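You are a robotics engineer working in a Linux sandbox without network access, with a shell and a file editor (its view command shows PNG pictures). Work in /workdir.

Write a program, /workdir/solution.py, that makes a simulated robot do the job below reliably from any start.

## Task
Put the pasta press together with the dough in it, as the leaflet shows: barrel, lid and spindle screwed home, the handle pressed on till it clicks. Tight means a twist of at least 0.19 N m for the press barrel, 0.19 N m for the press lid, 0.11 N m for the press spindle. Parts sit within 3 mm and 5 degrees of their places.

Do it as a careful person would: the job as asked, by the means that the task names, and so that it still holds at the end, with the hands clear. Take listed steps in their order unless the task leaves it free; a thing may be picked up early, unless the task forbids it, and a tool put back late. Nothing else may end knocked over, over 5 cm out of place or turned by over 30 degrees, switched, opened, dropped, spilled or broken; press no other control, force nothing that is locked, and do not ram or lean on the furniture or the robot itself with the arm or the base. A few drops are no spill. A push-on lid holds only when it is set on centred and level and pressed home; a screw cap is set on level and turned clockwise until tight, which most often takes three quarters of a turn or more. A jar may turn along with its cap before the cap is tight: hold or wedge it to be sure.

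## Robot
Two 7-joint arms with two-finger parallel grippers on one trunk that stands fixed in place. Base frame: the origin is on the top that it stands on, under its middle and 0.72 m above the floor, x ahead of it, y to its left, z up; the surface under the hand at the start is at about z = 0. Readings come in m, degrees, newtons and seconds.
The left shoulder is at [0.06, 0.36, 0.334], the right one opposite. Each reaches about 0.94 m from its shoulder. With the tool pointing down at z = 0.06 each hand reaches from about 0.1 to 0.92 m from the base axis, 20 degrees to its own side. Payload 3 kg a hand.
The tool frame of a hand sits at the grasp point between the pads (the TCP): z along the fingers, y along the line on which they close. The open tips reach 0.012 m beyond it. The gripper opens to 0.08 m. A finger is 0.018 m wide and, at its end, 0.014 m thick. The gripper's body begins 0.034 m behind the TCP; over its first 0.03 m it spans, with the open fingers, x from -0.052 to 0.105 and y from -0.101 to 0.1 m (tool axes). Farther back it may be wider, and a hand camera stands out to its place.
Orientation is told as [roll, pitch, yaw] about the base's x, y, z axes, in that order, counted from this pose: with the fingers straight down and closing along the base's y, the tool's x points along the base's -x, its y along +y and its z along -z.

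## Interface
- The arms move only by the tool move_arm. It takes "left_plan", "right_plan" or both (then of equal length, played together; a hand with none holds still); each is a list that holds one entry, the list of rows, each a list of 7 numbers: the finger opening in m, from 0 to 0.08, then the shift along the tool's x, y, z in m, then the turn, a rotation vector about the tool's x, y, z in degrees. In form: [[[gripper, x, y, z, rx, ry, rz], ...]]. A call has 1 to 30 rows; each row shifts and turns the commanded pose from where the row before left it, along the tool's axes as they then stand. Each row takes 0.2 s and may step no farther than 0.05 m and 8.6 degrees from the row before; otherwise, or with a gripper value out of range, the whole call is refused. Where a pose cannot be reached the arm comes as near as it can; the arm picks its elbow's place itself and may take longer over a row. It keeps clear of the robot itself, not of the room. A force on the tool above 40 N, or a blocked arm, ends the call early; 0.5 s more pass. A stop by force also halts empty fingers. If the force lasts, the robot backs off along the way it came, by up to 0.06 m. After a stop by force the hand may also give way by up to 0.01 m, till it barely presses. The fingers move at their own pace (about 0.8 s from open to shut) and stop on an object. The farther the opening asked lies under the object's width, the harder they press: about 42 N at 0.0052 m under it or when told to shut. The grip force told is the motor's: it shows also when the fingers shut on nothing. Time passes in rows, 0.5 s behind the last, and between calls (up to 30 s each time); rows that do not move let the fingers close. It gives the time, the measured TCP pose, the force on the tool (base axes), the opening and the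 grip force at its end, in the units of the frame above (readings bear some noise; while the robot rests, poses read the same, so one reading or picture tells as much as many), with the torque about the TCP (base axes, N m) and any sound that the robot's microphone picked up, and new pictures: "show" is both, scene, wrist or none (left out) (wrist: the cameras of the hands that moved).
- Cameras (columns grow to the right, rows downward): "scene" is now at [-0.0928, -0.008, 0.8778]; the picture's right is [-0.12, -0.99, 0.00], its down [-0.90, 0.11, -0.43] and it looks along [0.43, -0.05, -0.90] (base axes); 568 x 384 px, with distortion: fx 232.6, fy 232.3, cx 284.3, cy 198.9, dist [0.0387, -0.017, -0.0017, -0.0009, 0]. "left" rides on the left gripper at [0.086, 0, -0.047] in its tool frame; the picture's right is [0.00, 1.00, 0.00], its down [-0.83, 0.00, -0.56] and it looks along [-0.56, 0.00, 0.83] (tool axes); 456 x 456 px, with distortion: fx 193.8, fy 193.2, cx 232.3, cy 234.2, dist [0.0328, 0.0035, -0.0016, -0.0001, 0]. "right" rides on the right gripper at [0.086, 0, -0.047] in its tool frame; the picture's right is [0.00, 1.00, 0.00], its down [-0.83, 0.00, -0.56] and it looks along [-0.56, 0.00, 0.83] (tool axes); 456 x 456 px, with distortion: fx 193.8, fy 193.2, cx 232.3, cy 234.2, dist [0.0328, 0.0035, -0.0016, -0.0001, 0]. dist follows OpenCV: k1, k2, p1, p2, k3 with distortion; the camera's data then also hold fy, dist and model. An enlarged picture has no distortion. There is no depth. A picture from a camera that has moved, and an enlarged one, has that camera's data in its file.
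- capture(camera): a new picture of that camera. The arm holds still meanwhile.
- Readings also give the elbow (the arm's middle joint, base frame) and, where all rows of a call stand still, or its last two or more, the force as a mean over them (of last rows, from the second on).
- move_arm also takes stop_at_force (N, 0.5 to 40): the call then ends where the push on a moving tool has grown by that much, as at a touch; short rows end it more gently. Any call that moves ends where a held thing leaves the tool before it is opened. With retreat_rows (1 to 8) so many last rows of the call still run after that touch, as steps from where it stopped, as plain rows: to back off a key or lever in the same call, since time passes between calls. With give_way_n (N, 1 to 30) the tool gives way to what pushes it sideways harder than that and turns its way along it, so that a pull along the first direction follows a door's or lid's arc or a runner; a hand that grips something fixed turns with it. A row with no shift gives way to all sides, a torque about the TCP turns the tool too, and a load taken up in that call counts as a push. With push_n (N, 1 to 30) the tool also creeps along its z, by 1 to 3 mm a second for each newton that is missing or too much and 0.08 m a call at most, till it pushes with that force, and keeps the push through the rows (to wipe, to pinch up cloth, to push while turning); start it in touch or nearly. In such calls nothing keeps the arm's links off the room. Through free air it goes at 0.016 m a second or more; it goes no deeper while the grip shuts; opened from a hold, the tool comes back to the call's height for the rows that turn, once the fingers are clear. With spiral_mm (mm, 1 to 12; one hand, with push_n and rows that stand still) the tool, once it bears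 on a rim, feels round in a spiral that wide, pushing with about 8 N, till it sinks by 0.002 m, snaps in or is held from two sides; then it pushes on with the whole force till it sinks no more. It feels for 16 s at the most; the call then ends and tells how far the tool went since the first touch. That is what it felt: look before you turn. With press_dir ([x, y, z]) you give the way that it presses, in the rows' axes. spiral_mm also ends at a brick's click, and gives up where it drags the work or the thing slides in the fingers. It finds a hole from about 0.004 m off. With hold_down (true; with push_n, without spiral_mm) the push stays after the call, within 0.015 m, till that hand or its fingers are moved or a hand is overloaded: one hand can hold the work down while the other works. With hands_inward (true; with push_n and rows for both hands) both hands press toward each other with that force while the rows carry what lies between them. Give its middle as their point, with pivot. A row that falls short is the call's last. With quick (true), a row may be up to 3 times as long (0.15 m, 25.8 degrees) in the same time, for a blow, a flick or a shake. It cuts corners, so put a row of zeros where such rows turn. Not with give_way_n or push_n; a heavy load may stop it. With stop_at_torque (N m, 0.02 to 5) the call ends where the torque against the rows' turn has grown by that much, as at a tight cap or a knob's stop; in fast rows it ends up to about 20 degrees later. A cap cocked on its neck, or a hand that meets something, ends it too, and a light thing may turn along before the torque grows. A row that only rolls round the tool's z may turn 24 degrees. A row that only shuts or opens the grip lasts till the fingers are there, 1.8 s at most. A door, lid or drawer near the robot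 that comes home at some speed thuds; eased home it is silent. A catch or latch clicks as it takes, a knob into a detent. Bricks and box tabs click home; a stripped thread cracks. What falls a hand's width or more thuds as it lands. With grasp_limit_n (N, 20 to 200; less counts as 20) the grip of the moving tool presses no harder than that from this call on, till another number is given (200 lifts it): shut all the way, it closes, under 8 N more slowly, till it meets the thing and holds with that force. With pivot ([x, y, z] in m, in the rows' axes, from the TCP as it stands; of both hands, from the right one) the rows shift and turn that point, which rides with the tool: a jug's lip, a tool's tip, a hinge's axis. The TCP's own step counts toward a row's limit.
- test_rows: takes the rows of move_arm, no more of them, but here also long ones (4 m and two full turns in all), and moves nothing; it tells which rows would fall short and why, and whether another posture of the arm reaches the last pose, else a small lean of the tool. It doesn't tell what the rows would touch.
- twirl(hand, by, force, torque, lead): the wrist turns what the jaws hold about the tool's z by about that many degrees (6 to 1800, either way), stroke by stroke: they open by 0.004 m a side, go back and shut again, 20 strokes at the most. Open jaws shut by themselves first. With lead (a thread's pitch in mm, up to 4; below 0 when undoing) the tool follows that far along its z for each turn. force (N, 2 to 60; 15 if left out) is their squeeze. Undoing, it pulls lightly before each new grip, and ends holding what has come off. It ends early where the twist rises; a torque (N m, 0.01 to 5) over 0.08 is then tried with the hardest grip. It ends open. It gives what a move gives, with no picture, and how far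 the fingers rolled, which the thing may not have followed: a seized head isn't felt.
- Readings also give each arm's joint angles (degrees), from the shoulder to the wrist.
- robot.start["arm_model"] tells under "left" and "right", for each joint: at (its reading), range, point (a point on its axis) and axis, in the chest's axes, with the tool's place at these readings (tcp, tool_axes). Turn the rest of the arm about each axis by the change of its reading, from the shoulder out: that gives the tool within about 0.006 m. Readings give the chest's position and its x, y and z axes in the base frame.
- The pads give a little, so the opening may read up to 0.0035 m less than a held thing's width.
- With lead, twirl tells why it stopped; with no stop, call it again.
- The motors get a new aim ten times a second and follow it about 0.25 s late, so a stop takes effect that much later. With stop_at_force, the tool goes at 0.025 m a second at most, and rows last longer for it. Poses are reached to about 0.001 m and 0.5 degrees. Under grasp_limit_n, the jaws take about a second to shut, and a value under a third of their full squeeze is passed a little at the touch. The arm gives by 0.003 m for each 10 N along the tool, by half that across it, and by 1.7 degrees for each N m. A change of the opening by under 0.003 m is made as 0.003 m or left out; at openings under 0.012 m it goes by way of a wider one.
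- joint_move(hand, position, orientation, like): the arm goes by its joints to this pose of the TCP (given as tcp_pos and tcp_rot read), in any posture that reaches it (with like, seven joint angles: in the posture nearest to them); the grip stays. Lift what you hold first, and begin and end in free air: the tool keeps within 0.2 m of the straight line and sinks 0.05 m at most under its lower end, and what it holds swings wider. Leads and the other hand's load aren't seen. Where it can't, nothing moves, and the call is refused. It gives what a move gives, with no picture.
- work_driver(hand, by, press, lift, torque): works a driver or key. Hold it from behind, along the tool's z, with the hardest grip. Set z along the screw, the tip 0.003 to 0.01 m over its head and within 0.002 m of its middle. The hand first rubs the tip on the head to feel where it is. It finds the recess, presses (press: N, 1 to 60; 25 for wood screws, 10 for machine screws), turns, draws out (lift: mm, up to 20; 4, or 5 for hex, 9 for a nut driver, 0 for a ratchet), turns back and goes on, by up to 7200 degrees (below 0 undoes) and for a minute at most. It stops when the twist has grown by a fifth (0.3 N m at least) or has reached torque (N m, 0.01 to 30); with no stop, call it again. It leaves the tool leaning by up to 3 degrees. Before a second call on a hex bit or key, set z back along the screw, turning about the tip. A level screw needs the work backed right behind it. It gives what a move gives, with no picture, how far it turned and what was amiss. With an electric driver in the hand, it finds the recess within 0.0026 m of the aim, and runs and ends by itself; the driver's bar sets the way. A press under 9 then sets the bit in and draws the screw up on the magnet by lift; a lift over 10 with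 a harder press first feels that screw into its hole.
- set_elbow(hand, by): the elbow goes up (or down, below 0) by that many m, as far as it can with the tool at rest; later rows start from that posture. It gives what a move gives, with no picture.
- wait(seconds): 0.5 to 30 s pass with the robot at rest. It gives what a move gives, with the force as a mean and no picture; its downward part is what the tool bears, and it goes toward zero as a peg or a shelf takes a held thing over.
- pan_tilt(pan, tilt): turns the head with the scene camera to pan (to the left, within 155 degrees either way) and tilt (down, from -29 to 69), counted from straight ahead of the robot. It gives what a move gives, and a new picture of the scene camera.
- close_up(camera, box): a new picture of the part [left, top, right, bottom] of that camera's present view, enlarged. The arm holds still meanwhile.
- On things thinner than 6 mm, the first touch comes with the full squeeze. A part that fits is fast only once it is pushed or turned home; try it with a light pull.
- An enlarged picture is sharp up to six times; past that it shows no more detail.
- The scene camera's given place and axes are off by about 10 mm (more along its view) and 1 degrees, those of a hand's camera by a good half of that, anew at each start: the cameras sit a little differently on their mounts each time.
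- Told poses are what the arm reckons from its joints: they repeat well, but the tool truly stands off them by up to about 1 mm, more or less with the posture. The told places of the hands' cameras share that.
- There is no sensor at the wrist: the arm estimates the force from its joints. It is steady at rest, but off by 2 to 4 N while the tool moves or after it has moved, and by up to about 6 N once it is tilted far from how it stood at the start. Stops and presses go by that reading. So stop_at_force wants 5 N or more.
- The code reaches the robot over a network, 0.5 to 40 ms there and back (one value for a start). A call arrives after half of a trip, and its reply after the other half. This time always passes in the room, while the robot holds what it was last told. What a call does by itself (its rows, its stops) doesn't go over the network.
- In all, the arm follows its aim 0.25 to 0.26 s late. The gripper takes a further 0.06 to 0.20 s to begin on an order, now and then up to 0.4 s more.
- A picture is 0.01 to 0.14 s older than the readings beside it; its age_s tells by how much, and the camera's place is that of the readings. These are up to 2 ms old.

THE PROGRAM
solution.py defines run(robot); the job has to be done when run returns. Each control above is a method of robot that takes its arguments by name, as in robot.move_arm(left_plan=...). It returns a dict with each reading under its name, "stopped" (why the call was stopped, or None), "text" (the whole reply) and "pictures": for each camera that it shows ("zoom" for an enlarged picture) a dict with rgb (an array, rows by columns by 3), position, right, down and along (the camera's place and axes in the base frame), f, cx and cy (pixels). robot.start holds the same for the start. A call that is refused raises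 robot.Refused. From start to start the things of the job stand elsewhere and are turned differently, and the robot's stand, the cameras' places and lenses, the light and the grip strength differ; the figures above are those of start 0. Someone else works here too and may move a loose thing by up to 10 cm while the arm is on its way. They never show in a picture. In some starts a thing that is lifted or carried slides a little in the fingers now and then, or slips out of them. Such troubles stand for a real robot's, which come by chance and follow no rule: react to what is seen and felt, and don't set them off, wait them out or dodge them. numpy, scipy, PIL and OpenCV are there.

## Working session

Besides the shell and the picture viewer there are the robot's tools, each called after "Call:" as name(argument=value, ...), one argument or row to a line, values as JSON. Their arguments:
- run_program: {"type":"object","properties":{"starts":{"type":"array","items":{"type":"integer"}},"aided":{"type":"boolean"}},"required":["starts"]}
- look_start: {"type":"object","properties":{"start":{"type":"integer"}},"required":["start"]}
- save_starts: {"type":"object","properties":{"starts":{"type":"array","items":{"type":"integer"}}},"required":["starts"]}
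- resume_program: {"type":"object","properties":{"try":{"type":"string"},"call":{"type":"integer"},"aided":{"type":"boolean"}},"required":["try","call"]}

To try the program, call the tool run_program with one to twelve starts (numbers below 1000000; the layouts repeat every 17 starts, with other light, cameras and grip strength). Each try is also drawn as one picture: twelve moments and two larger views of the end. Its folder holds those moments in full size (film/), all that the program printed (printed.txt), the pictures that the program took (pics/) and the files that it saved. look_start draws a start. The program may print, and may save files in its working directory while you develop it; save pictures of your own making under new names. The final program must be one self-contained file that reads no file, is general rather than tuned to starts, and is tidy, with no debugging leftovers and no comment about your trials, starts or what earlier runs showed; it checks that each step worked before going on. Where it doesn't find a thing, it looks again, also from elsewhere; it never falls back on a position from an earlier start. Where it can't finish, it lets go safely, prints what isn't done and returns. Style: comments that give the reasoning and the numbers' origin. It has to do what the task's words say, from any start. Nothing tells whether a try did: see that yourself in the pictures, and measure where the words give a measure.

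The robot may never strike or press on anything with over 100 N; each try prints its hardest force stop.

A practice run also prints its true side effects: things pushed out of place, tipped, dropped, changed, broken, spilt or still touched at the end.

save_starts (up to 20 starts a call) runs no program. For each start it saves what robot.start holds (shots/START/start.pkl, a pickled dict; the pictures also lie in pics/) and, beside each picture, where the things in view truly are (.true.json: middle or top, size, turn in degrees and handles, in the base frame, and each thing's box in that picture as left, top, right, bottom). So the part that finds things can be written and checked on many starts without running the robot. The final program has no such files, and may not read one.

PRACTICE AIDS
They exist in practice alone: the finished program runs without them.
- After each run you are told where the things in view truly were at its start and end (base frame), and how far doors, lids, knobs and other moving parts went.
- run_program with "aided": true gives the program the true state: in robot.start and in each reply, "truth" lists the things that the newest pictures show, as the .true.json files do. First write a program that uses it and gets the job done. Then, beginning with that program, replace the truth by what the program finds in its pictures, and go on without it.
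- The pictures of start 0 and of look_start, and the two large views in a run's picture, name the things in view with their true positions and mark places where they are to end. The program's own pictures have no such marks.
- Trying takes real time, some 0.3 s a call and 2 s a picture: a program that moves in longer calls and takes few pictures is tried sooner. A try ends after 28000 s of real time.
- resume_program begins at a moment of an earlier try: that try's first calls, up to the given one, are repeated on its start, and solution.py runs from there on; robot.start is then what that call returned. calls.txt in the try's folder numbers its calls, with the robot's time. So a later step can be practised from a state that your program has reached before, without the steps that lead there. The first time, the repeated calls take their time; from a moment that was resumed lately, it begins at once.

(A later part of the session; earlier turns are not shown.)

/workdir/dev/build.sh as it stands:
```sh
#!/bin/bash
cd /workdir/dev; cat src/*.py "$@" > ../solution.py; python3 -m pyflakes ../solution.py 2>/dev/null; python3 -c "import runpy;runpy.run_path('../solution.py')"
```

```bash
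cd /workdir/dev; cat src/86_routes.py src/88_handling.py src/90_job.py
```

```text
# ------------------------------------------ choosing how a part gets to the press

STAND_OFF, HOVER, LIFT = 0.07, 0.025, 0.04  # before a grasp, over a seat, after a grasp
DETOUR = 2.0  # the merit that setting a part down on the way costs


class Route(NamedTuple):
    """The next thing that an arm does with a part, with the merit of all that has to follow."""
    merit: float = -np.inf
    arm: Optional[Arm] = None
    hold: Optional[Hold] = None
    moves: tuple = ()
    seat: Optional[Seat] = None
    base: Optional[np.ndarray] = None


def best(routes):
    return max(routes, key=lambda route: route.merit, default=Route())


class Router:
    """Weighs the ways of one part, for the table as it now is. Where no hold does for both
    taking it and fitting it, it is stood upright on the way and taken again."""

    def __init__(self, mover, part):
        self.mover, self.scene, self.part = mover, mover.scene, part
        self.spaces = {arm: mover.space(arm, (part,)) for arm in mover.arms}
        self.fittings = {}

    def take(self, arm, hold, at):
        tools = [frame @ hold.grasp for frame in alike(self.part, at)]
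        strokes = [[backed(t, STAND_OFF), backed(t, STAND_OFF / 3), t, shifted(t, LIFT * Z)]
                   for t in tools if t[2, 2] < -0.15]
        moves = self.mover.moves(self.spaces[arm], strokes, min(hold.width + CLEARANCE, WIDE), hold.cost)
        return Route(moves[0].merit, arm, hold, moves) if moves else Route()

    def put(self, arm, hold, seat, base):
        height = release_height(seat, hold)
        if height is None or hold.grasp[2, 2] > -0.15:
            return Route()
        opening = min(hold.width + CLEARANCE, WIDE)
        tools = [base @ pose(rotation=turn(Z, yaw)) @ hold.grasp for yaw in range(0, 360, 15)]
        strokes = [[shifted(t, (seat.mouth + HOVER) * Z), shifted(t, height * Z), backed(shifted(t, height * Z), 0.04)]
                   for t in tools]
        # The fingers come within 2 mm of a bore's rim by design, so the guide is no obstacle.
        owner = {SOCKET: None, SQUARE: SPINDLE}.get(seat.guide, seat.guide)
        space = self.mover.space(arm, (self.part, owner)) if owner and seat.inside else self.spaces[arm]
        moves = self.mover.moves(space, strokes, opening, spin=(-50, 50) if seat.lead or self.part is HANDLE else (0, 0),
                                 least=-MM if seat.guide is SOCKET else MM)
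        return Route(moves[0].merit, arm, hold, moves, seat, base) if moves else Route()

    def fit(self, arm, hold):
        key = arm, hold.grasp.tobytes()
        if key not in self.fittings:
            self.fittings[key] = (self.put(arm, hold, SEATS[self.part], self.scene.loose[STAND])
                                  if serves(self.part, hold) else Route())
        return self.fittings[key]

    def fetch(self, at, onward):
        """The best grasp of the part at a pose, given the merit of going on from each hold."""
        found = Route()
        for hold, arm in itertools.product(sorted(HOLDS[self.part], key=lambda h: h.cost), self.mover.arms):
            if -hold.cost - 0.5 < found.merit:  # two good moves cost 0.5; this hold cannot win any more
                break
            if onward == self.fit and not serves(self.part, hold):
                continue
            route = self.take(arm, hold, at)
            if route.merit - 0.25 > found.merit:
                found = best([found, route._replace(merit=route.merit + onward(arm, hold).merit)])
        return found

    def stations(self):
        """Where the part can stand and then go straight to the press: (merit, seat, base)."""
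        if self.part is SPINDLE:
            places = [(IN_HOLDER, self.scene.loose[HOLDER])] if HOLDER in self.scene.loose else []
        else:
            places = [(ON_SPOT, spot) for spot in self.scene.spots(self.part)]
        return [(self.fetch(shifted(base, seat.rest * Z), self.fit).merit, seat, base) for seat, base in places]

    def set_down(self, arm, hold):
        found = Route()
        for merit, seat, base in sorted(self.stations, key=lambda s: -s[0]):
            if merit - DETOUR - 0.25 > found.merit:
                route = self.put(arm, hold, seat, base)
                found = best([found, route._replace(merit=route.merit + merit - DETOUR)])
        return found

    def first(self):
        """How to take the part from where it lies."""
        at = self.scene.loose[self.part]
        route = self.fetch(at, self.fit)
        if route.merit < -DETOUR - 1:
            route = best([route, self.fetch(at, self.set_down)])
        return route

    def next(self, arm, fresh):
        """Where to go with the part in hand; it has to be taken anew unless its hold is fresh."""
        route = self.fit(arm, arm.held.hold) if fresh else Route()
        if route.merit < -DETOUR - 1:
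            route = best([route, self.set_down(arm, arm.held.hold)])
        return route
# ------------------------------------------------------------- handling a part

TOUCH = 6  # N; the force reading is off by up to 4 N in motion
GRIP = 60  # N
WIDTH_GIVE = 3.5 * MM  # the pads give, so the opening reads up to this much under the width


class Handler:
    def __init__(self, looker):
        self.looker, self.mover, self.scene = looker, looker.mover, looker.scene

    def holding(self, arm):
        part, hold = arm.held
        return hold.width - WIDTH_GIVE - 2 * MM < arm.opening < hold.width + 2.5 * MM

    def feel(self, arm, goal, pace=2 * MM, force=TOUCH):
        """A slow straight move that ends at a touch. Noise can end it, too: only a stop that
        comes again at the same place is a touch. True if the goal was reached."""
        for _ in range(6):
            before = arm.tool
            stopped = arm.slide(goal, pace, stop_at_force=force)
            if arm.held and (arm.dropped or not self.holding(arm)):
                raise Trouble(f"the {arm.held.part.name} has slipped")
            if not stopped:
                return True
            if gap(before, arm.tool)[0] < MM:
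                break
        return False

    def take(self, part, route):
        """Go to the part, look again from near by and from nearer, grip it and lift it."""
        arm, hold, scene = route.arm, route.hold, self.scene
        arm.jaws(hold.width + CLEARANCE)
        planned = self.mover.begin(arm, route.moves).stroke[2]

        def grasp_at(at):
            tools = [frame @ hold.grasp for frame in alike(part, at)]
            return min(tools, key=lambda tool: gap(tool, planned)[1])

        tool = grasp_at(self.looker.locate(arm, part))
        if gap(tool, planned)[0] > 0.006 or gap(tool, planned)[1] > 8:
            return  # the way in was not checked for this place, so it is planned anew
        arm.settle(backed(tool, 0.03), MM)
        tool = grasp_at(self.looker.locate(arm, part, again=True))
        tool = shifted(tool, max(MM - lowest_finger(tool, arm.asked), 0) * Z)
        if not self.feel(arm, tool, 4 * MM, 10):
            arm.slide(backed(arm.tool, 0.04))
            raise Trouble(f"the fingers met something on the way to the {part.name}")
        arm.settle(tool)
        self.grip(arm, part, hold._replace(grasp=inverse(scene.loose[part]) @ arm.tool), tool)

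    def grip(self, arm, part, hold, tool):
        arm.jaws(hold.width - DOUGH_SQUEEZE if part is DOUGH else 0, grasp_limit_n=GRIP)
        arm.play(np.zeros((2, 6)))
        arm.held = Held(part, hold)
        if not self.holding(arm):
            arm.held = None
            arm.jaws(hold.width + CLEARANCE)
            arm.slide(backed(arm.tool, 0.04))
            raise Trouble(f"the fingers missed the {part.name}")
        lies = self.scene.loose.pop(part)
        # Out of the holder, the spindle has to rise by the depth of the hole first.
        rise = LIFT + (IN_HOLDER.mouth if part is SPINDLE and lies[2, 2] > 0.9 else 0)
        arm.settle(shifted(tool, rise * Z), 3 * MM, 0.012)
        self.looker.in_hand(arm)

    def put(self, route):
        """Carry the part over its seat, line it up by sight and lower it by touch."""
        arm, seat, looker = route.arm, route.seat, self.looker
        part, base = arm.held.part, route.base
        move = self.mover.begin(arm, route.moves)
        frame = base @ pose(rotation=turn(Z, 15 * move.choice))
        if part is HANDLE:  # its arm hides the square below, so the look is taken from the side
            arm.settle(arm.tool @ pose(0.035 * Y), 2 * MM)

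        def tool_at(height):
            return pose(base[:3, 3] + height * Z, frame[:3, :3]) @ arm.held.hold.grasp

        for clear in (HOVER / 2, 4 * MM, 4 * MM, 4 * MM):
            looker.in_hand(arm)
            if seat.guide and (part is not HANDLE or clear == HOVER / 2):
                base = looker.aim(arm, seat, base)
            if part is HANDLE:
                frame = min((base @ pose(rotation=turn(Z, a)) for a in (0, 90, 180, 270)), key=lambda f: gap(f, frame)[1])
            goal = tool_at(seat.mouth + clear)
            if gap(goal, arm.tool)[0] < 0.7 * MM and gap(goal, arm.tool)[1] < 1:
                break
            arm.settle(goal, 0.3 * MM, 0.008)
        height = release_height(seat, arm.held.hold)
        if height is None or seat is SEATS[part] and not serves(part, arm.held.hold):
            raise Trouble(f"the {part.name} has slid in the fingers")
        self.lower(arm, tool_at(height), feels_end=not seat.inside)
        if seat is SEATS[part]:
            self.scene.loose[STAND] = pose(base[:3, 3] * [1, 1, 0], route.base[:3, :3])
            self.scene.fitted[part] = seat.rest
        else:
            self.scene.loose[part] = pose(base[:3, 3] * [1, 1, 0] + seat.rest * Z, frame[:3, :3])
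        if not (seat is SEATS[part] and part in (SPINDLE, HANDLE)):
            self.let_go(arm)

    def lower(self, arm, goal, feels_end):
        """Down to the goal. A part that lands on a rim instead is helped to find the opening."""
        def short():
            return arm.tool[2, 3] - goal[2, 3] > 2.2 * MM

        self.feel(arm, shifted(goal, -3 * MM * feels_end * Z))
        if short() and arm.held.part is not DOUGH:
            arm.play(np.zeros((3, 6)), push_n=8, spiral_mm=3, press_dir=(-arm.tool[2, :3]).tolist())
            self.feel(arm, shifted(arm.tool, (goal[2, 3] - arm.tool[2, 3]) * Z))
        if short():
            raise Trouble(f"the {arm.held.part.name} does not go in")

    def let_go(self, arm):
        arm.jaws(arm.held.hold.width + CLEARANCE)
        arm.held = None
        arm.settle(backed(arm.tool, 0.05), 3 * MM, 0.012)

    def screw(self, part):
        """Turn a part that rests on its thread clockwise until it is tight."""
        seat, hold = SEATS[part], HOLDS[part][0]
        arm = next((arm for arm in self.mover.arms if arm.held), None)
        if arm is None:
            arm = self.straddle(part, hold)
        arm.held = None  # it is the thread that holds it from now on
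        for _ in range(8):
            reply = arm.link.call("twirl", hand=arm.side, by=1800, force=25, lead=seat.lead, torque=2.2 * seat.twist)
            if reply["stopped"]:
                break
        arm.asked = min(arm.opening, WIDE)
        twist = self.tighten(arm, 2.2 * seat.twist)
        arm.held = Held(part, hold)
        self.let_go(arm)
        return twist

    def straddle(self, part, hold):
        """Bring an open hand round the part in the press, on its axis."""
        mover, scene = self.mover, self.scene
        tools = [frame @ hold.grasp for frame in alike(part, scene.on_axis(scene.fitted[part]), 30)]
        strokes = [[backed(tool, 0.05), tool] for tool in tools]
        options = [(arm, mover.moves(mover.space(arm, (part,)), strokes, WIDE, spin=(-70, 70))) for arm in mover.arms]
        near = min(mover.arms, key=lambda arm: gap(arm.tool, tools[0])[0])
        arm, moves = max(options, key=lambda o: o[1][0].merit + 0.7 * (o[0] is near) if o[1] else -np.inf)
        arm.jaws(hold.width + CLEARANCE)
        tool = mover.begin(arm, moves).stroke[1]
        at = self.looker.in_press(part)[1]
        if at is None:
            raise Lost(part, tool[:3, 3], f"the {part.name} does not sit straight")
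        tool = pose(at[:3, 3] + hold.grasp[:3, 3], tool[:3, :3])
        if not self.feel(arm, tool, 5 * MM, 10):
            raise Trouble(f"the fingers met something on the way to the {part.name}")
        arm.settle(tool)
        return arm

    def tighten(self, arm, torque):
        """A last slow turn with the hardest grip. Gives the twist that the wrist read."""
        arm.jaws(0, grasp_limit_n=200)
        arm.play(np.zeros((3, 6)))
        twist, slack = 0.0, arm.torque[2]
        for _ in range(6):
            arm.play(np.tile([0, 0, 0, 0, 0, 2.0], (10, 1)), stop_at_torque=max(torque - twist, 0.05))
            twist = arm.torque[2] - slack
            if twist > 0.75 * torque:
                break
        return twist

    def press(self, arm):
        """Press the handle on until it clicks: that takes 5 to 25 N."""
        for force in (10, 16, 22, 28, 34):
            arm.slide(shifted(arm.tool, -0.014 * Z), MM, stop_at_force=force)
            if "snap" in arm.heard() or "click" in arm.heard():
                self.let_go(arm)
                return True
        self.let_go(arm)
        return False
# -------------------------------------------------------------------- the job

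class Job:
    ROUNDS = 30  # moves and mishaps that one part may take

    def __init__(self, robot):
        self.scene = Scene()
        self.mover = Mover(Link(robot), self.scene)
        self.looker = Looker(self.mover)
        self.handler = Handler(self.looker)
        self.lost = {}  # thing: the spot near which to look for it first
        self.done = []

    @property
    def carrier(self):
        return next((arm for arm in self.mover.arms if arm.held), None)

    def prepare(self):
        for arm in self.mover.arms:
            arm.settle(shifted(arm.tool, max(CEILING + 0.07 - arm.tool[2, 3], 0) * Z), 5 * MM)
            if not self.looker.eyes[arm].calibrate():
                raise Trouble("camera")
        self.looker.survey([STAND, HOLDER, *SEATS])
        self.mover.floor = 0.0

    def assemble(self, part):
        self.mover.restless, self.tries = 0.0, 0
        for _ in range(self.ROUNDS):
            try:
                if self.advance(part):
                    return True
            except Trouble as trouble:
                print(f"{part.name}: {trouble}")
                self.recover(trouble)
        return False

    def advance(self, part):
        """Do the next thing that the part needs, as things now stand. True once it is home."""
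        scene, looker, handler, arm = self.scene, self.looker, self.handler, self.carrier
        if part in scene.fitted:
            return self.finish(part)
        if arm:
            route = Router(self.mover, part).next(arm, self.tries < 3 and not self.lost)
            if not route.moves:
                raise Trouble("there is no place to put it")
            self.tries += 1
            handler.put(route)
        elif self.lost:
            thing, spot = next(iter(self.lost.items()))
            if thing is part and np.hypot(*(spot - scene.loose[STAND][:3, 3])[:2]) < 0.06 and looker.in_press(part)[1] is not None:
                scene.fitted[part] = SEATS[part].rest
            else:
                looker.survey([thing], spot)
            del self.lost[thing]
        else:
            route = Router(self.mover, part).first()
            if not route.moves:
                raise Lost(part, scene.loose[part][:3, 3], "no hand can take it")
            self.tries = 0
            handler.take(part, route)
        return False

    def finish(self, part):
        seat = SEATS[part]
        firm = True
        if seat.lead:
            twist = self.handler.screw(part)
            firm = twist > 1.3 * seat.twist
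            print(f"{part.name}: tightened with {twist:.2f} N m")
        elif part is HANDLE:
            firm = self.handler.press(self.carrier)
        at = self.looker.in_press(part)[1]
        if at is None:
            raise Lost(part, self.scene.on_axis(0)[:3, 3], "it does not sit in its place")
        if not firm or at[2, 3] > seat.home + 2.5 * MM:
            self.scene.fitted[part] = at[2, 3]
            raise Trouble("it is not home yet")
        self.scene.fitted[part] = seat.home
        return True

    def recover(self, trouble):
        """Find out what the hands still hold, and get them clear."""
        self.mover.restless += 0.15
        if isinstance(trouble, Lost):
            self.lost[trouble.part] = trouble.spot
            self.scene.fitted.pop(trouble.part, None)
        for arm in self.mover.arms:
            if arm.held:
                arm.play(np.zeros((4, 6)))
                if arm.dropped or not self.handler.holding(arm):
                    self.lost[arm.held.part] = arm.tool[:3, 3]
                    self.scene.fitted.pop(arm.held.part, None)
                    arm.held = None
                arm.slide(shifted(arm.tool, LIFT * Z), 0.012)
            arm.dropped = False


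def run(robot):
    job = Job(robot)
    job.prepare()
    for part in SEATS:
        if not job.assemble(part):
            print("not done:", part.name)
            break
    for arm in job.mover.arms:
        job.mover.park(arm)
```

```bash
cd /workdir/dev; cat dbg.py lib.py; ls; ls ../runs | tail -5; ls ..
```

```text
# ---- development logging
import pickle,time,os
_D=dict(truth={},n=0,link=None,t0=time.process_time())
_N={'pasta press stand':STAND,'bronze pasta die':DIE,'pasta dough':DOUGH,'press piston':PISTON,'press barrel':BARREL,'press lid':LID,'press spindle':SPINDLE,'press handle':HANDLE,'spindle holder':HOLDER}
np.set_printoptions(precision=4,suppress=True,linewidth=220)
def _say(*a): print(f"[{_D['link'].reading['t']:.0f} c{time.process_time()-_D['t0']:.0f}]",*a,flush=True)
def _call(self,control,**k):
    _D['link']=self
    try: r=_call0(self,control,**k)
    except self.robot.Refused as e: _say('REFUSED',control,str(e)[:150]);raise
    for t in r.get('truth') or []:
        if t['name'] in _N: _D['truth'][_N[t['name']]]=t
    if 'left_tcp_pos' in r:
        extra=' | '.join(l for l in r['text'].split('\n') if l and not l.startswith(('left_','right_','chest','head pan','t:','truth')))
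        if r['stopped'] or 'heard' in extra or control=='twirl' or 'spiral_mm' in k:
            s=k.get('hand') or ('left' if 'left_plan' in k else 'right')
            _say('   ',control,{a:b for a,b in k.items() if 'plan' not in a and a not in('like','position','orientation')},'z',r[s+'_tcp_pos'][2],'F',r[s+'_ft_force'],'Tz',r[s+'_wrist_torque'][2],'w',r[s+'_gripper_width'],extra[:260])
    return r
_call0=Link.call;Link.call=_call
def _err(part,at):
    t=_D['truth'].get({SOCKET:STAND,SQUARE:SPINDLE}.get(part,part))
    if t is None: return ''
    m=apply(at,{SOCKET:STAND,SQUARE:SPINDLE}.get(part,part).shape.middle)
    return f"err {((m-t['centre'])*1000).round(1)} true tilt {t['tilt']} yaw {t['yaw']}"
_last=[]
def _matched(views,part,poses,radius,others=(),freedom=LOOSE,keep=2):
    r=_matched0(views,part,poses,radius,others,freedom,keep);_last.append((views[-1],part,r,others,poses,freedom));del _last[:-40];return r
_matched0=matched;matched=_matched
def _pic(tag):
    v0=_last[-1][0];view,part,(w,at),others,poses,freedom=max([l for l in _last if l[0] is v0][-2:] if tag in('locate',) else [l for l in _last if l[0] is v0],key=lambda l:l[2][0])
    _D['n']+=1;name=f"d{_D['n']:03d}_{tag}_{part.name.split()[-1]}"
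    im=view.rgb.copy();p,px,n,wt=edges_in(view,part.shape,at,5*view.pixel_size(apply(at,part.shape.middle)),others)
    for u,k in zip(px,wt): cv2.circle(im,(int(round(u[0])),int(round(u[1]))),1,(255,0,0) if k==1 else (0,255,255),-1)
    cv2.imwrite(name+'.jpg',im[...,::-1])
    nm={id(p.shape):p.name for p in [*_N.values(),SOCKET,SQUARE]}
    pickle.dump(dict(rgb=view.rgb,f=view.f,centre=view.centre,camera=view.camera,cast=view.cast,tool=view.own[0][1],opening=2*view.own[0][0].solids[1].frame[1,3],part=part.name,at=at,poses=poses,freedom=freedom,others=[(nm[id(s)],a) for s,a in others],truth={k.name:v for k,v in _D['truth'].items()}),open(name+'.pkl','wb'))
    _say(' ',name,f'w {w:.2f} at {at[:3,3]} tilt {angle_between(at[:3,2],Z):.1f} yaw {np.degrees(np.arctan2(at[1,0],at[0,0])):.1f}',_err(part,at))
def _wrap(cls,name,after=None,before=None):
    f=getattr(cls,name)
    def g(self,*a,**k):
        if before: before(self,*a,**k)
        r=None
        try:
            r=f(self,*a,**k);return r
        finally:
            if after:
                try: after(self,r,*a,**k)
                except Exception as e: print('dbg',name,repr(e))
    setattr(cls,name,g)
def _hold(h): g=h.grasp;return f"hold p{(g[:3,3]*1000).round(1)} tilt {angle_between(g[:3,2],-Z)*np.sign(g[2,0]):.1f} w{h.width*1000:.0f}"
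for _n in ('locate','aim','in_press'): _wrap(Looker,_n,(lambda n:lambda s,r,*a,**k:_pic(n))(_n))
_wrap(Looker,'in_hand',lambda s,r,arm,*a:(_pic('hand'),_say('     ',_hold(arm.held.hold),'open',arm.opening,'grip',arm.read('gripper_force'))))
_wrap(Looker,'look_down',lambda s,r,v,w:(_say('vantage',v,{p.name:round(x,2) for p,x in w.items()}),_D.update(w=w)))
_wrap(Looker,'survey',lambda s,r,wanted,*a:[_say('   ',p.name,apply(at,p.shape.middle),f'tilt {angle_between(at[:3,2],Z):.0f}',_err(p,at)) for p,at in s.scene.loose.items() if p in wanted])
def _route(tag):
    def g(s,r,*a):
        _say(tag,s.part.name,f'merit {r.merit:.2f}',*((r.arm.side,_hold(r.hold),'q',r.moves[0].joints.round(),'seat',r.seat and r.seat.mouth,r.base[:2,3] if r.seat else '') if r.moves else ()))
        if not r.moves: pickle.dump(dict(loose={p.name:a for p,a in s.scene.loose.items()},fitted={p.name:a for p,a in s.scene.fitted.items()},rough=s.scene.rough),open('scene_fail.pkl','wb'))
    return g
_wrap(Router,'first',_route('FIRST'));_wrap(Router,'next',_route('NEXT'))
_wrap(Handler,'lower',lambda s,r,arm,goal,**k:_say('  lowered',((arm.tool-goal)[:3,3]*1000).round(1),'F',arm.force))
_wrap(Job,'prepare',lambda s,r:pickle.dump(dict(loose={p.name:a for p,a in s.scene.loose.items()},rough=s.scene.rough,joints=[a.joints for a in s.mover.arms]),open('scene.pkl','wb')))
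import glob,os,pickle,json,time
_d=os.path.dirname(os.path.abspath(__file__))
for _f in sorted(glob.glob(_d+'/src/*.py')): exec(compile(open(_f).read(),_f,'exec'))
np.set_printoptions(precision=4,suppress=True,linewidth=200)
from PIL import Image
def tile(ims,cols,out='/tmp/a.png'):
    ims=list(ims);h=max(i.shape[0] for i in ims);w=max(i.shape[1] for i in ims)
    M=np.zeros((h*((len(ims)+cols-1)//cols),w*cols,3),np.uint8)
    for k,i in enumerate(ims): M[h*(k//cols):h*(k//cols)+i.shape[0],w*(k%cols):w*(k%cols)+i.shape[1]]=i
    Image.fromarray(M).save(out)
ba.py
build.sh
c1.py
c2.py
c3.py
c4.py
cal0.pkl
cl.py
close0.pkl
collect1.py
collect2.py
d1.py
d2.py
d3.py
dbg.py
e1.py
e2.py
e3.py
e4.py
f1.py
f2.py
f3.py
f4.py
fingers0.pkl
lib.py
mont.py
mounts0.pkl
mounts0f.pkl
phys.py
py
r1.py
shapes0.py
src
sv.py
t1.py
t2.py
t3.py
t4.py
t5.py
t6.py
t7.py
truth0.py
tune.py
xp.py
z1.py
zt.py
026_start13
026_start14
026_start15
026_start16
026_start9
dev
pics
runs
shots
solution.py
start0
```

```bash
cd /workdir/dev; ./build.sh dbg.py
```

```text
(no output)
```

Call:
run_program(
  starts=[0],
  aided=true,
)

```text
start 0: the program ran to its end; ended at 339 s after 197 calls; force stops 0; side effects: pp barrel is still touched; picture: runs/027_start0/film.png
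truly, at the start (base frame, m): pasta press stand middle [0.389, -0.037, 0.055], turned -11.0 degrees; bronze pasta die middle [0.307, 0.162, 0.008], turned 10.0 degrees; pasta dough middle [0.444, 0.216, 0.025], turned -94.0 degrees; press piston middle [0.247, 0.04, 0.013], turned 76.0 degrees; press barrel middle [0.184, 0.125, 0.026], turned 20.0 degrees; press lid middle [0.218, -0.228, 0.017], turned 100.0 degrees; press spindle middle [0.505, -0.192, 0.011], turned 117.0 degrees; press handle middle [0.179, -0.098, 0.01], turned 156.0 degrees; pasta press leaflet middle [0.643, 0.084, 0.118], turned -92.0 degrees; dough board middle [0.42, 0.16, 0.005], turned -86.0 degrees; drying rod middle [0.345, 0.269, 0.017], turned -90.0 degrees; drying rod middle [0.35, 0.309, 0.017], turned -90.0 degrees; spindle holder middle [0.36, -0.18, 0.018], turned -90.0 degrees; drying rod middle [0.348, 0.349, 0.017], turned -90.0 degrees; drying rod middle [0.355, 0.389, 0.017], turned -90.0 degrees; rod rest middle [0.35, 0.388, 0.01], turned -90.0 degrees
truly, at the end (base frame, m): pasta press stand middle [0.389, -0.037, 0.055], turned -11.0 degrees; bronze pasta die middle [0.389, -0.037, 0.11], turned -64.0 degrees; pasta dough middle [0.444, 0.216, 0.025], turned -94.0 degrees; press piston middle [0.247, 0.04, 0.013], turned 76.0 degrees; press barrel middle [0.297, -0.665, 0.491], turned 146.0 degrees; press lid middle [0.218, -0.228, 0.017], turned 100.0 degrees; press spindle middle [0.505, -0.192, 0.011], turned 117.0 degrees; press handle middle [0.179, -0.098, 0.01], turned 156.0 degrees
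old p[-3.   0.  62.4] tilt -78.3 w47 q [-68.  82.  76. 160.  -3.   2. -98.] seat 0.118 [ 0.3879 -0.037 ]
[143 c51]   d016_hand_barrel w 0.56 at [ 0.3892 -0.038   0.1385] tilt 0.7 yaw 94.1 err [0.2 0.6 2. ] true tilt 2 yaw -88.0
[143 c51]       hold p[-3.   0.2 66.4] tilt -78.7 w47 open 0.0467 grip 41.9
[143 c51]   d017_aim_ring w 0.22 at [ 0.3891 -0.0371 -0.0005] tilt 0.2 yaw 170.1 err [ 0.3  0.  -0.5] true tilt 0 yaw -11.0
barrel: the brass ring is not where it was
[146 c52] NEXT barrel merit -inf
barrel: there is no place to put it
[150 c54] NEXT barrel merit -inf
barrel: there is no place to put it
[154 c56] NEXT barrel merit -inf
barrel: there is no place to put it
[158 c58] NEXT barrel merit -inf
barrel: there is no place to put it
[163 c60] NEXT barrel merit -inf
barrel: there is no place to put it
[168 c63] NEXT barrel merit -inf
barrel: there is no place to put it
[173 c66] NEXT barrel merit -inf
barrel: there is no place to put it
[179 c69] NEXT barrel merit -inf
barrel: there is no place to put it
[184 c74] NEXT barrel merit -inf
barrel: there is no place to put it
[192 c77] NEXT barrel merit -inf
barrel: there is no place to put it
[197 c80] NEXT barrel merit -inf
barrel: there is no place to put it
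[203 c84] NEXT barrel merit -inf
barrel: there is no place to put it
[210 c87] NEXT barrel merit -inf
barrel: there is no place to put it
[216 c92] NEXT barrel merit -inf
barrel: there is no place to put it
[224 c96] NEXT barrel merit -inf
barrel: there is no place to put it
[230 c100] NEXT barrel merit -inf
barrel: there is no place to put it
[236 c105] NEXT barrel merit -inf
barrel: there is no place to put it
[244 c112] NEXT barrel merit -inf
barrel: there is no place to put it
[253 c117] NEXT barrel merit -inf
barrel: there is no place to put it
[261 c123] NEXT barrel merit -inf
barrel: there is no place to put it
[270 c128] NEXT barrel merit -inf
barrel: there is no place to put it
[277 c133] NEXT barrel merit -inf
barrel: there is no place to put it
[284 c139] NEXT barrel merit -inf
barrel: there is no place to put it
[291 c144] NEXT barrel merit -inf
barrel: there is no place to put it
[299 c150] NEXT barrel merit -inf
barrel: there is no place to put it
[306 c156] NEXT barrel merit -inf
barrel: there is no place to put it
[315 c163] NEXT barrel merit -inf
barrel: there is no place to put it
[324 c171] NEXT barrel merit -inf
barrel: there is no place to put it
not done: barrel
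[333 c171] REFUSED joint_move it found no way there; nothing moved
```

```bash
cd /workdir; head -60 runs/027_start0/printed.txt | cut -c1-260; ls runs/027_start0
```

```text
[10 c30] vantage (0.32, 0.2) {'stand': np.float64(0.71), 'holder': np.float64(0.79), 'die': np.float64(0.8), 'barrel': np.float64(0.75), 'dough': np.float64(0.8), 'piston': np.float64(0.79), 'handle': np.float64(0.8)}
[51 c39] vantage (0.32, -0.2) {'stand': np.float64(0.71), 'holder': np.float64(0.79), 'die': np.float64(0.8), 'barrel': np.float64(0.75), 'dough': np.float64(0.8), 'piston': np.float64(0.79), 'handle': np.float64(0.8), 'lid': np.float64(0.73), 'spindle': np.fl
[70 c42] vantage (0.32, 0.6) {'stand': np.float64(0.71), 'holder': np.float64(0.79), 'die': np.float64(0.8), 'barrel': np.float64(0.75), 'dough': np.float64(0.8), 'piston': np.float64(0.79), 'handle': np.float64(0.8), 'lid': np.float64(0.73), 'spindle': np.flo
[80 c45] vantage (0.32, -0.6) {'stand': np.float64(0.71), 'holder': np.float64(0.79), 'die': np.float64(0.8), 'barrel': np.float64(0.75), 'dough': np.float64(0.8), 'piston': np.float64(0.79), 'handle': np.float64(0.8), 'lid': np.float64(0.73), 'spindle': np.fl
[80 c45]     stand [ 0.3905 -0.0374  0.0538] tilt 0 err [ 1.5 -0.4 -1.2] true tilt 0 yaw -11.0
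[80 c45]     holder [ 0.3617 -0.1795  0.0177] tilt 0 err [ 1.7  0.5 -0.3] true tilt 0 yaw -90.0
[80 c45]     die [0.3065 0.1623 0.008 ] tilt 0 err [-0.5  0.3 -0. ] true tilt 0 yaw 10.0
[80 c45]     barrel [0.1835 0.1247 0.0254] tilt 93 err [-0.5 -0.3 -0.6] true tilt 93 yaw 20.0
[80 c45]     dough [0.4436 0.2169 0.025 ] tilt 0 err [-0.4  0.9  0. ] true tilt 0 yaw -94.0
[80 c45]     piston [0.2481 0.04   0.013 ] tilt 0 err [ 1.1 -0.   0. ] true tilt 0 yaw 76.0
[80 c45]     handle [ 0.1798 -0.0984  0.0091] tilt 180 err [ 0.8 -0.4 -0.9] true tilt 0 yaw 156.0
[80 c45]     lid [ 0.2152 -0.2293  0.0171] tilt 0 err [-2.8 -1.3  0.1] true tilt 0 yaw 100.0
[80 c45]     spindle [ 0.5024 -0.1936  0.0103] tilt 84 err [-2.6 -1.6 -0.7] true tilt 84 yaw 117.0
[80 c45] FIRST die merit -2.30 right hold p[ 0.   0.  17.5] tilt 0.0 w38 q [ 66.  27.  -1. 121.   1.  32.   4.] seat None 
[89 c46]   d001_locate_die w 0.72 at [ 0.3066  0.1619 -0.    ] tilt 0.1 yaw -0.2 err [-0.4 -0.1 -0. ] true tilt 0 yaw 10.0
[90 c46]   d002_locate_die w 0.72 at [0.3064 0.1621 0.    ] tilt 0.1 yaw -0.2 err [-0.6  0.1  0. ] true tilt 0 yaw 10.0
[99 c46]   d003_hand_die w 0.76 at [0.3054 0.1615 0.0402] tilt 0.2 yaw -0.1 err [ 0.4 -0.5  0.2] true tilt 0 yaw 10.0
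[99 c46]       hold p[ 0.1  0.1 17.9] tilt -0.3 w38 open 0.0371 grip 41.2
[99 c46] NEXT die merit -1.07 right hold p[ 0.1  0.1 17.9] tilt -0.3 w38 q [ 42.   4.   2. 145.  -0.  31.  55.] seat 0.11 [ 0.3903 -0.0376]
[102 c47]   d004_hand_die w 0.37 at [ 0.3904 -0.0378  0.1333] tilt 0.6 yaw -70.6 err [ 0.3  0.3 -0.7] true tilt 0 yaw -65.0
[102 c47]       hold p[ 0.1  0.1 18. ] tilt 0.6 w38 open 0.0368 grip 41.1
[102 c47]   d005_aim_ring w 0.63 at [ 0.388  -0.0369 -0.0005] tilt 0.2 yaw 169.4 err [-0.8  0.2 -0.5] true tilt 0 yaw -11.0
[106 c47]   d006_hand_die w 0.38 at [ 0.3883 -0.037   0.122 ] tilt 0.2 yaw -70.6 err [-0.7  0.  -0. ] true tilt 0 yaw -65.0
[106 c47]       hold p[ 0.2  0.1 18. ] tilt 0.5 w38 open 0.0368 grip 40.8
[106 c47]   d007_aim_ring w 0.66 at [ 0.388  -0.0371 -0.0003] tilt 0.2 yaw 168.8 err [-0.8  0.1 -0.3] true tilt 0 yaw -11.0
[107 c48]   d008_hand_die w 0.33 at [ 0.3882 -0.037   0.1137] tilt 0.2 yaw -70.6 err [-0.8 -0.  -0.3] true tilt 0 yaw -65.0
[107 c48]       hold p[ 0.1  0.1 18.1] tilt 0.4 w38 open 0.0368 grip 41.2
[107 c48]   d009_aim_ring w 0.66 at [ 0.3877 -0.0369  0.0002] tilt 0.2 yaw 168.2 err [-1.1  0.2  0.2] true tilt 0 yaw -11.0
[111 c48]   d010_hand_die w 0.34 at [ 0.3883 -0.0371  0.1138] tilt 0.3 yaw -70.6 err [-0.6 -0.1 -0.2] true tilt 0 yaw -65.0
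[111 c48]       hold p[ 0.1  0.1 18.1] tilt 0.4 w38 open 0.0368 grip 41.0
[111 c49]   d011_aim_ring w 0.67 at [ 0.3879 -0.037   0.0002] tilt 0.2 yaw 167.6 err [-1.   0.1  0.2] true tilt 0 yaw -11.0
[113 c49]     move_arm {'stop_at_force': 6} z 0.126 F [1.8, 1.2, 1.1] Tz 0.12 w 0.0368 right joints allow a turn about the tool's z of: [70.0, -270.0] | stopped in row 5 (right hand): the force on the tool changed by as much as was asked; the commanded pose no
[114 c49]   lowered [0.5 0.2 1.9] F [4.3 1.5 5.2]
[117 c49]   d012_in_press_die w 0.50 at [ 0.3888 -0.0367  0.1018] tilt 0.1 yaw 169.4 err [-0.2  0.3 -0.2] true tilt 0 yaw -64.0
[117 c49] FIRST barrel merit -2.34 right hold p[-3.9  0.  62.8] tilt -78.0 w47 q [ 69.  22.   2. 126.  16.  43.  37.] seat None 
[121 c49]   d013_locate_barrel w 0.68 at [0.1387 0.1086 0.0272] tilt 92.5 yaw -159.8 err [-0.8  0.1 -0.8] true tilt 93 yaw 20.0
[123 c49]   d014_locate_barrel w 0.70 at [0.1387 0.1086 0.0278] tilt 92.8 yaw -159.6 err [-0.8  0.1 -0.5] true tilt 93 yaw 20.0
[132 c49]   d015_hand_barrel w 0.69 at [0.14   0.1082 0.0693] tilt 93.1 yaw -164.5 err [-0.6  0.  -0.2] true tilt 93 yaw 21.0
[132 c49]       hold p[-3.   0.  62.4] tilt -78.3 w47 open 0.0467 grip 41.9
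[132 c50] NEXT barrel merit -0.53 right hold p[-3.   0.  62.4] tilt -78.3 w47 q [-68.  82.  76. 160.  -3.   2. -98.] seat 0.118 [ 0.3879 -0.037 ]
[143 c51]   d016_hand_barrel w 0.56 at [ 0.3892 -0.038   0.1385] tilt 0.7 yaw 94.1 err [0.2 0.6 2. ] true tilt 2 yaw -88.0
[143 c51]       hold p[-3.   0.2 66.4] tilt -78.7 w47 open 0.0467 grip 41.9
[143 c51]   d017_aim_ring w 0.22 at [ 0.3891 -0.0371 -0.0005] tilt 0.2 yaw 170.1 err [ 0.3  0.  -0.5] true tilt 0 yaw -11.0
barrel: the brass ring is not where it was
[146 c52] NEXT barrel merit -inf
barrel: there is no place to put it
[150 c54] NEXT barrel merit -inf
barrel: there is no place to put it
[154 c56] NEXT barrel merit -inf
barrel: there is no place to put it
[158 c58] NEXT barrel merit -inf
barrel: there is no place to put it
[163 c60] NEXT barrel merit -inf
barrel: there is no place to put it
[168 c63] NEXT barrel merit -inf
barrel: there is no place to put it
[173 c66] NEXT barrel merit -inf
barrel: there is no place to put it
[179 c69] NEXT barrel merit -inf
barrel: there is no place to put it
calls.txt
d001_locate_die.jpg
d001_locate_die.pkl
d002_locate_die.jpg
d002_locate_die.pkl
d003_hand_die.jpg
d003_hand_die.pkl
d004_hand_die.jpg
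d004_hand_die.pkl
d005_aim_ring.jpg
d005_aim_ring.pkl
d006_hand_die.jpg
d006_hand_die.pkl
d007_aim_ring.jpg
d007_aim_ring.pkl
d008_hand_die.jpg
d008_hand_die.pkl
d009_aim_ring.jpg
d009_aim_ring.pkl
d010_hand_die.jpg
d010_hand_die.pkl
d011_aim_ring.jpg
d011_aim_ring.pkl
d012_in_press_die.jpg
d012_in_press_die.pkl
d013_locate_barrel.jpg
d013_locate_barrel.pkl
d014_locate_barrel.jpg
d014_locate_barrel.pkl
d015_hand_barrel.jpg
d015_hand_barrel.pkl
d016_hand_barrel.jpg
d016_hand_barrel.pkl
d017_aim_ring.jpg
d017_aim_ring.pkl
film
film.png
pics
printed.txt
scene.pkl
scene_fail.pkl
solution.py
```

```bash
cd /workdir/dev; cat > m.py <<'E'
import sys,glob,cv2,numpy as np
run=sorted(glob.glob(f'/workdir/runs/{int(sys.argv[1]):03d}_*'+(f'start{sys.argv[2]}' if sys.argv[2]!='-' else '')))[0]
ims=[]
for a in sys.argv[3:]:
    f=glob.glob(f'{run}/d{int(a):03d}_*.jpg')[0] if a.isdigit() else glob.glob(f'{run}/{a}')[0]
    im=cv2.imread(f);im=cv2.resize(im,(400,int(400*im.shape[0]/im.shape[1])),interpolation=cv2.INTER_AREA);cv2.putText(im,f.split('/')[-1][:-4],(3,14),0,0.5,(0,255,0),1);ims.append(im)
c=min(len(ims),3 if len(ims)!=4 else 2);M=np.zeros((400*((len(ims)+c-1)//c),400*c,3),np.uint8)
for k,i in enumerate(ims): M[400*(k//c):400*(k//c)+i.shape[0],400*(k%c):400*(k%c)+400]=i
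cv2.imwrite('/tmp/a.png',M)
E
python3 m.py 27 0 4 9 12 15 16 17; grep -n "113 c49" ../runs/027_start0/printed.txt | cut -c1-600; sed -n 60,75p ../runs/027_start0/calls.txt | cut -c1-200
```

```text
32:[113 c49]     move_arm {'stop_at_force': 6} z 0.126 F [1.8, 1.2, 1.1] Tz 0.12 w 0.0368 right joints allow a turn about the tool's z of: [70.0, -270.0] | stopped in row 5 (right hand): the force on the tool changed by as much as was asked; the commanded pose now lies on the row's line, as far along as the tool got
60 70.8 s close_up
61 71.1 s close_up
62 73.7 s joint_move
63 75.1 s joint_move
64 75.1 s capture
65 76.4 s move_arm
66 76.4 s capture
67 77.8 s move_arm
68 77.8 s capture
69 79.1 s move_arm
70 79.1 s capture
71 80.2 s move_arm
72 80.2 s capture
73 81.1 s close_up
74 81.4 s close_up
75 84.3 s move_arm
```

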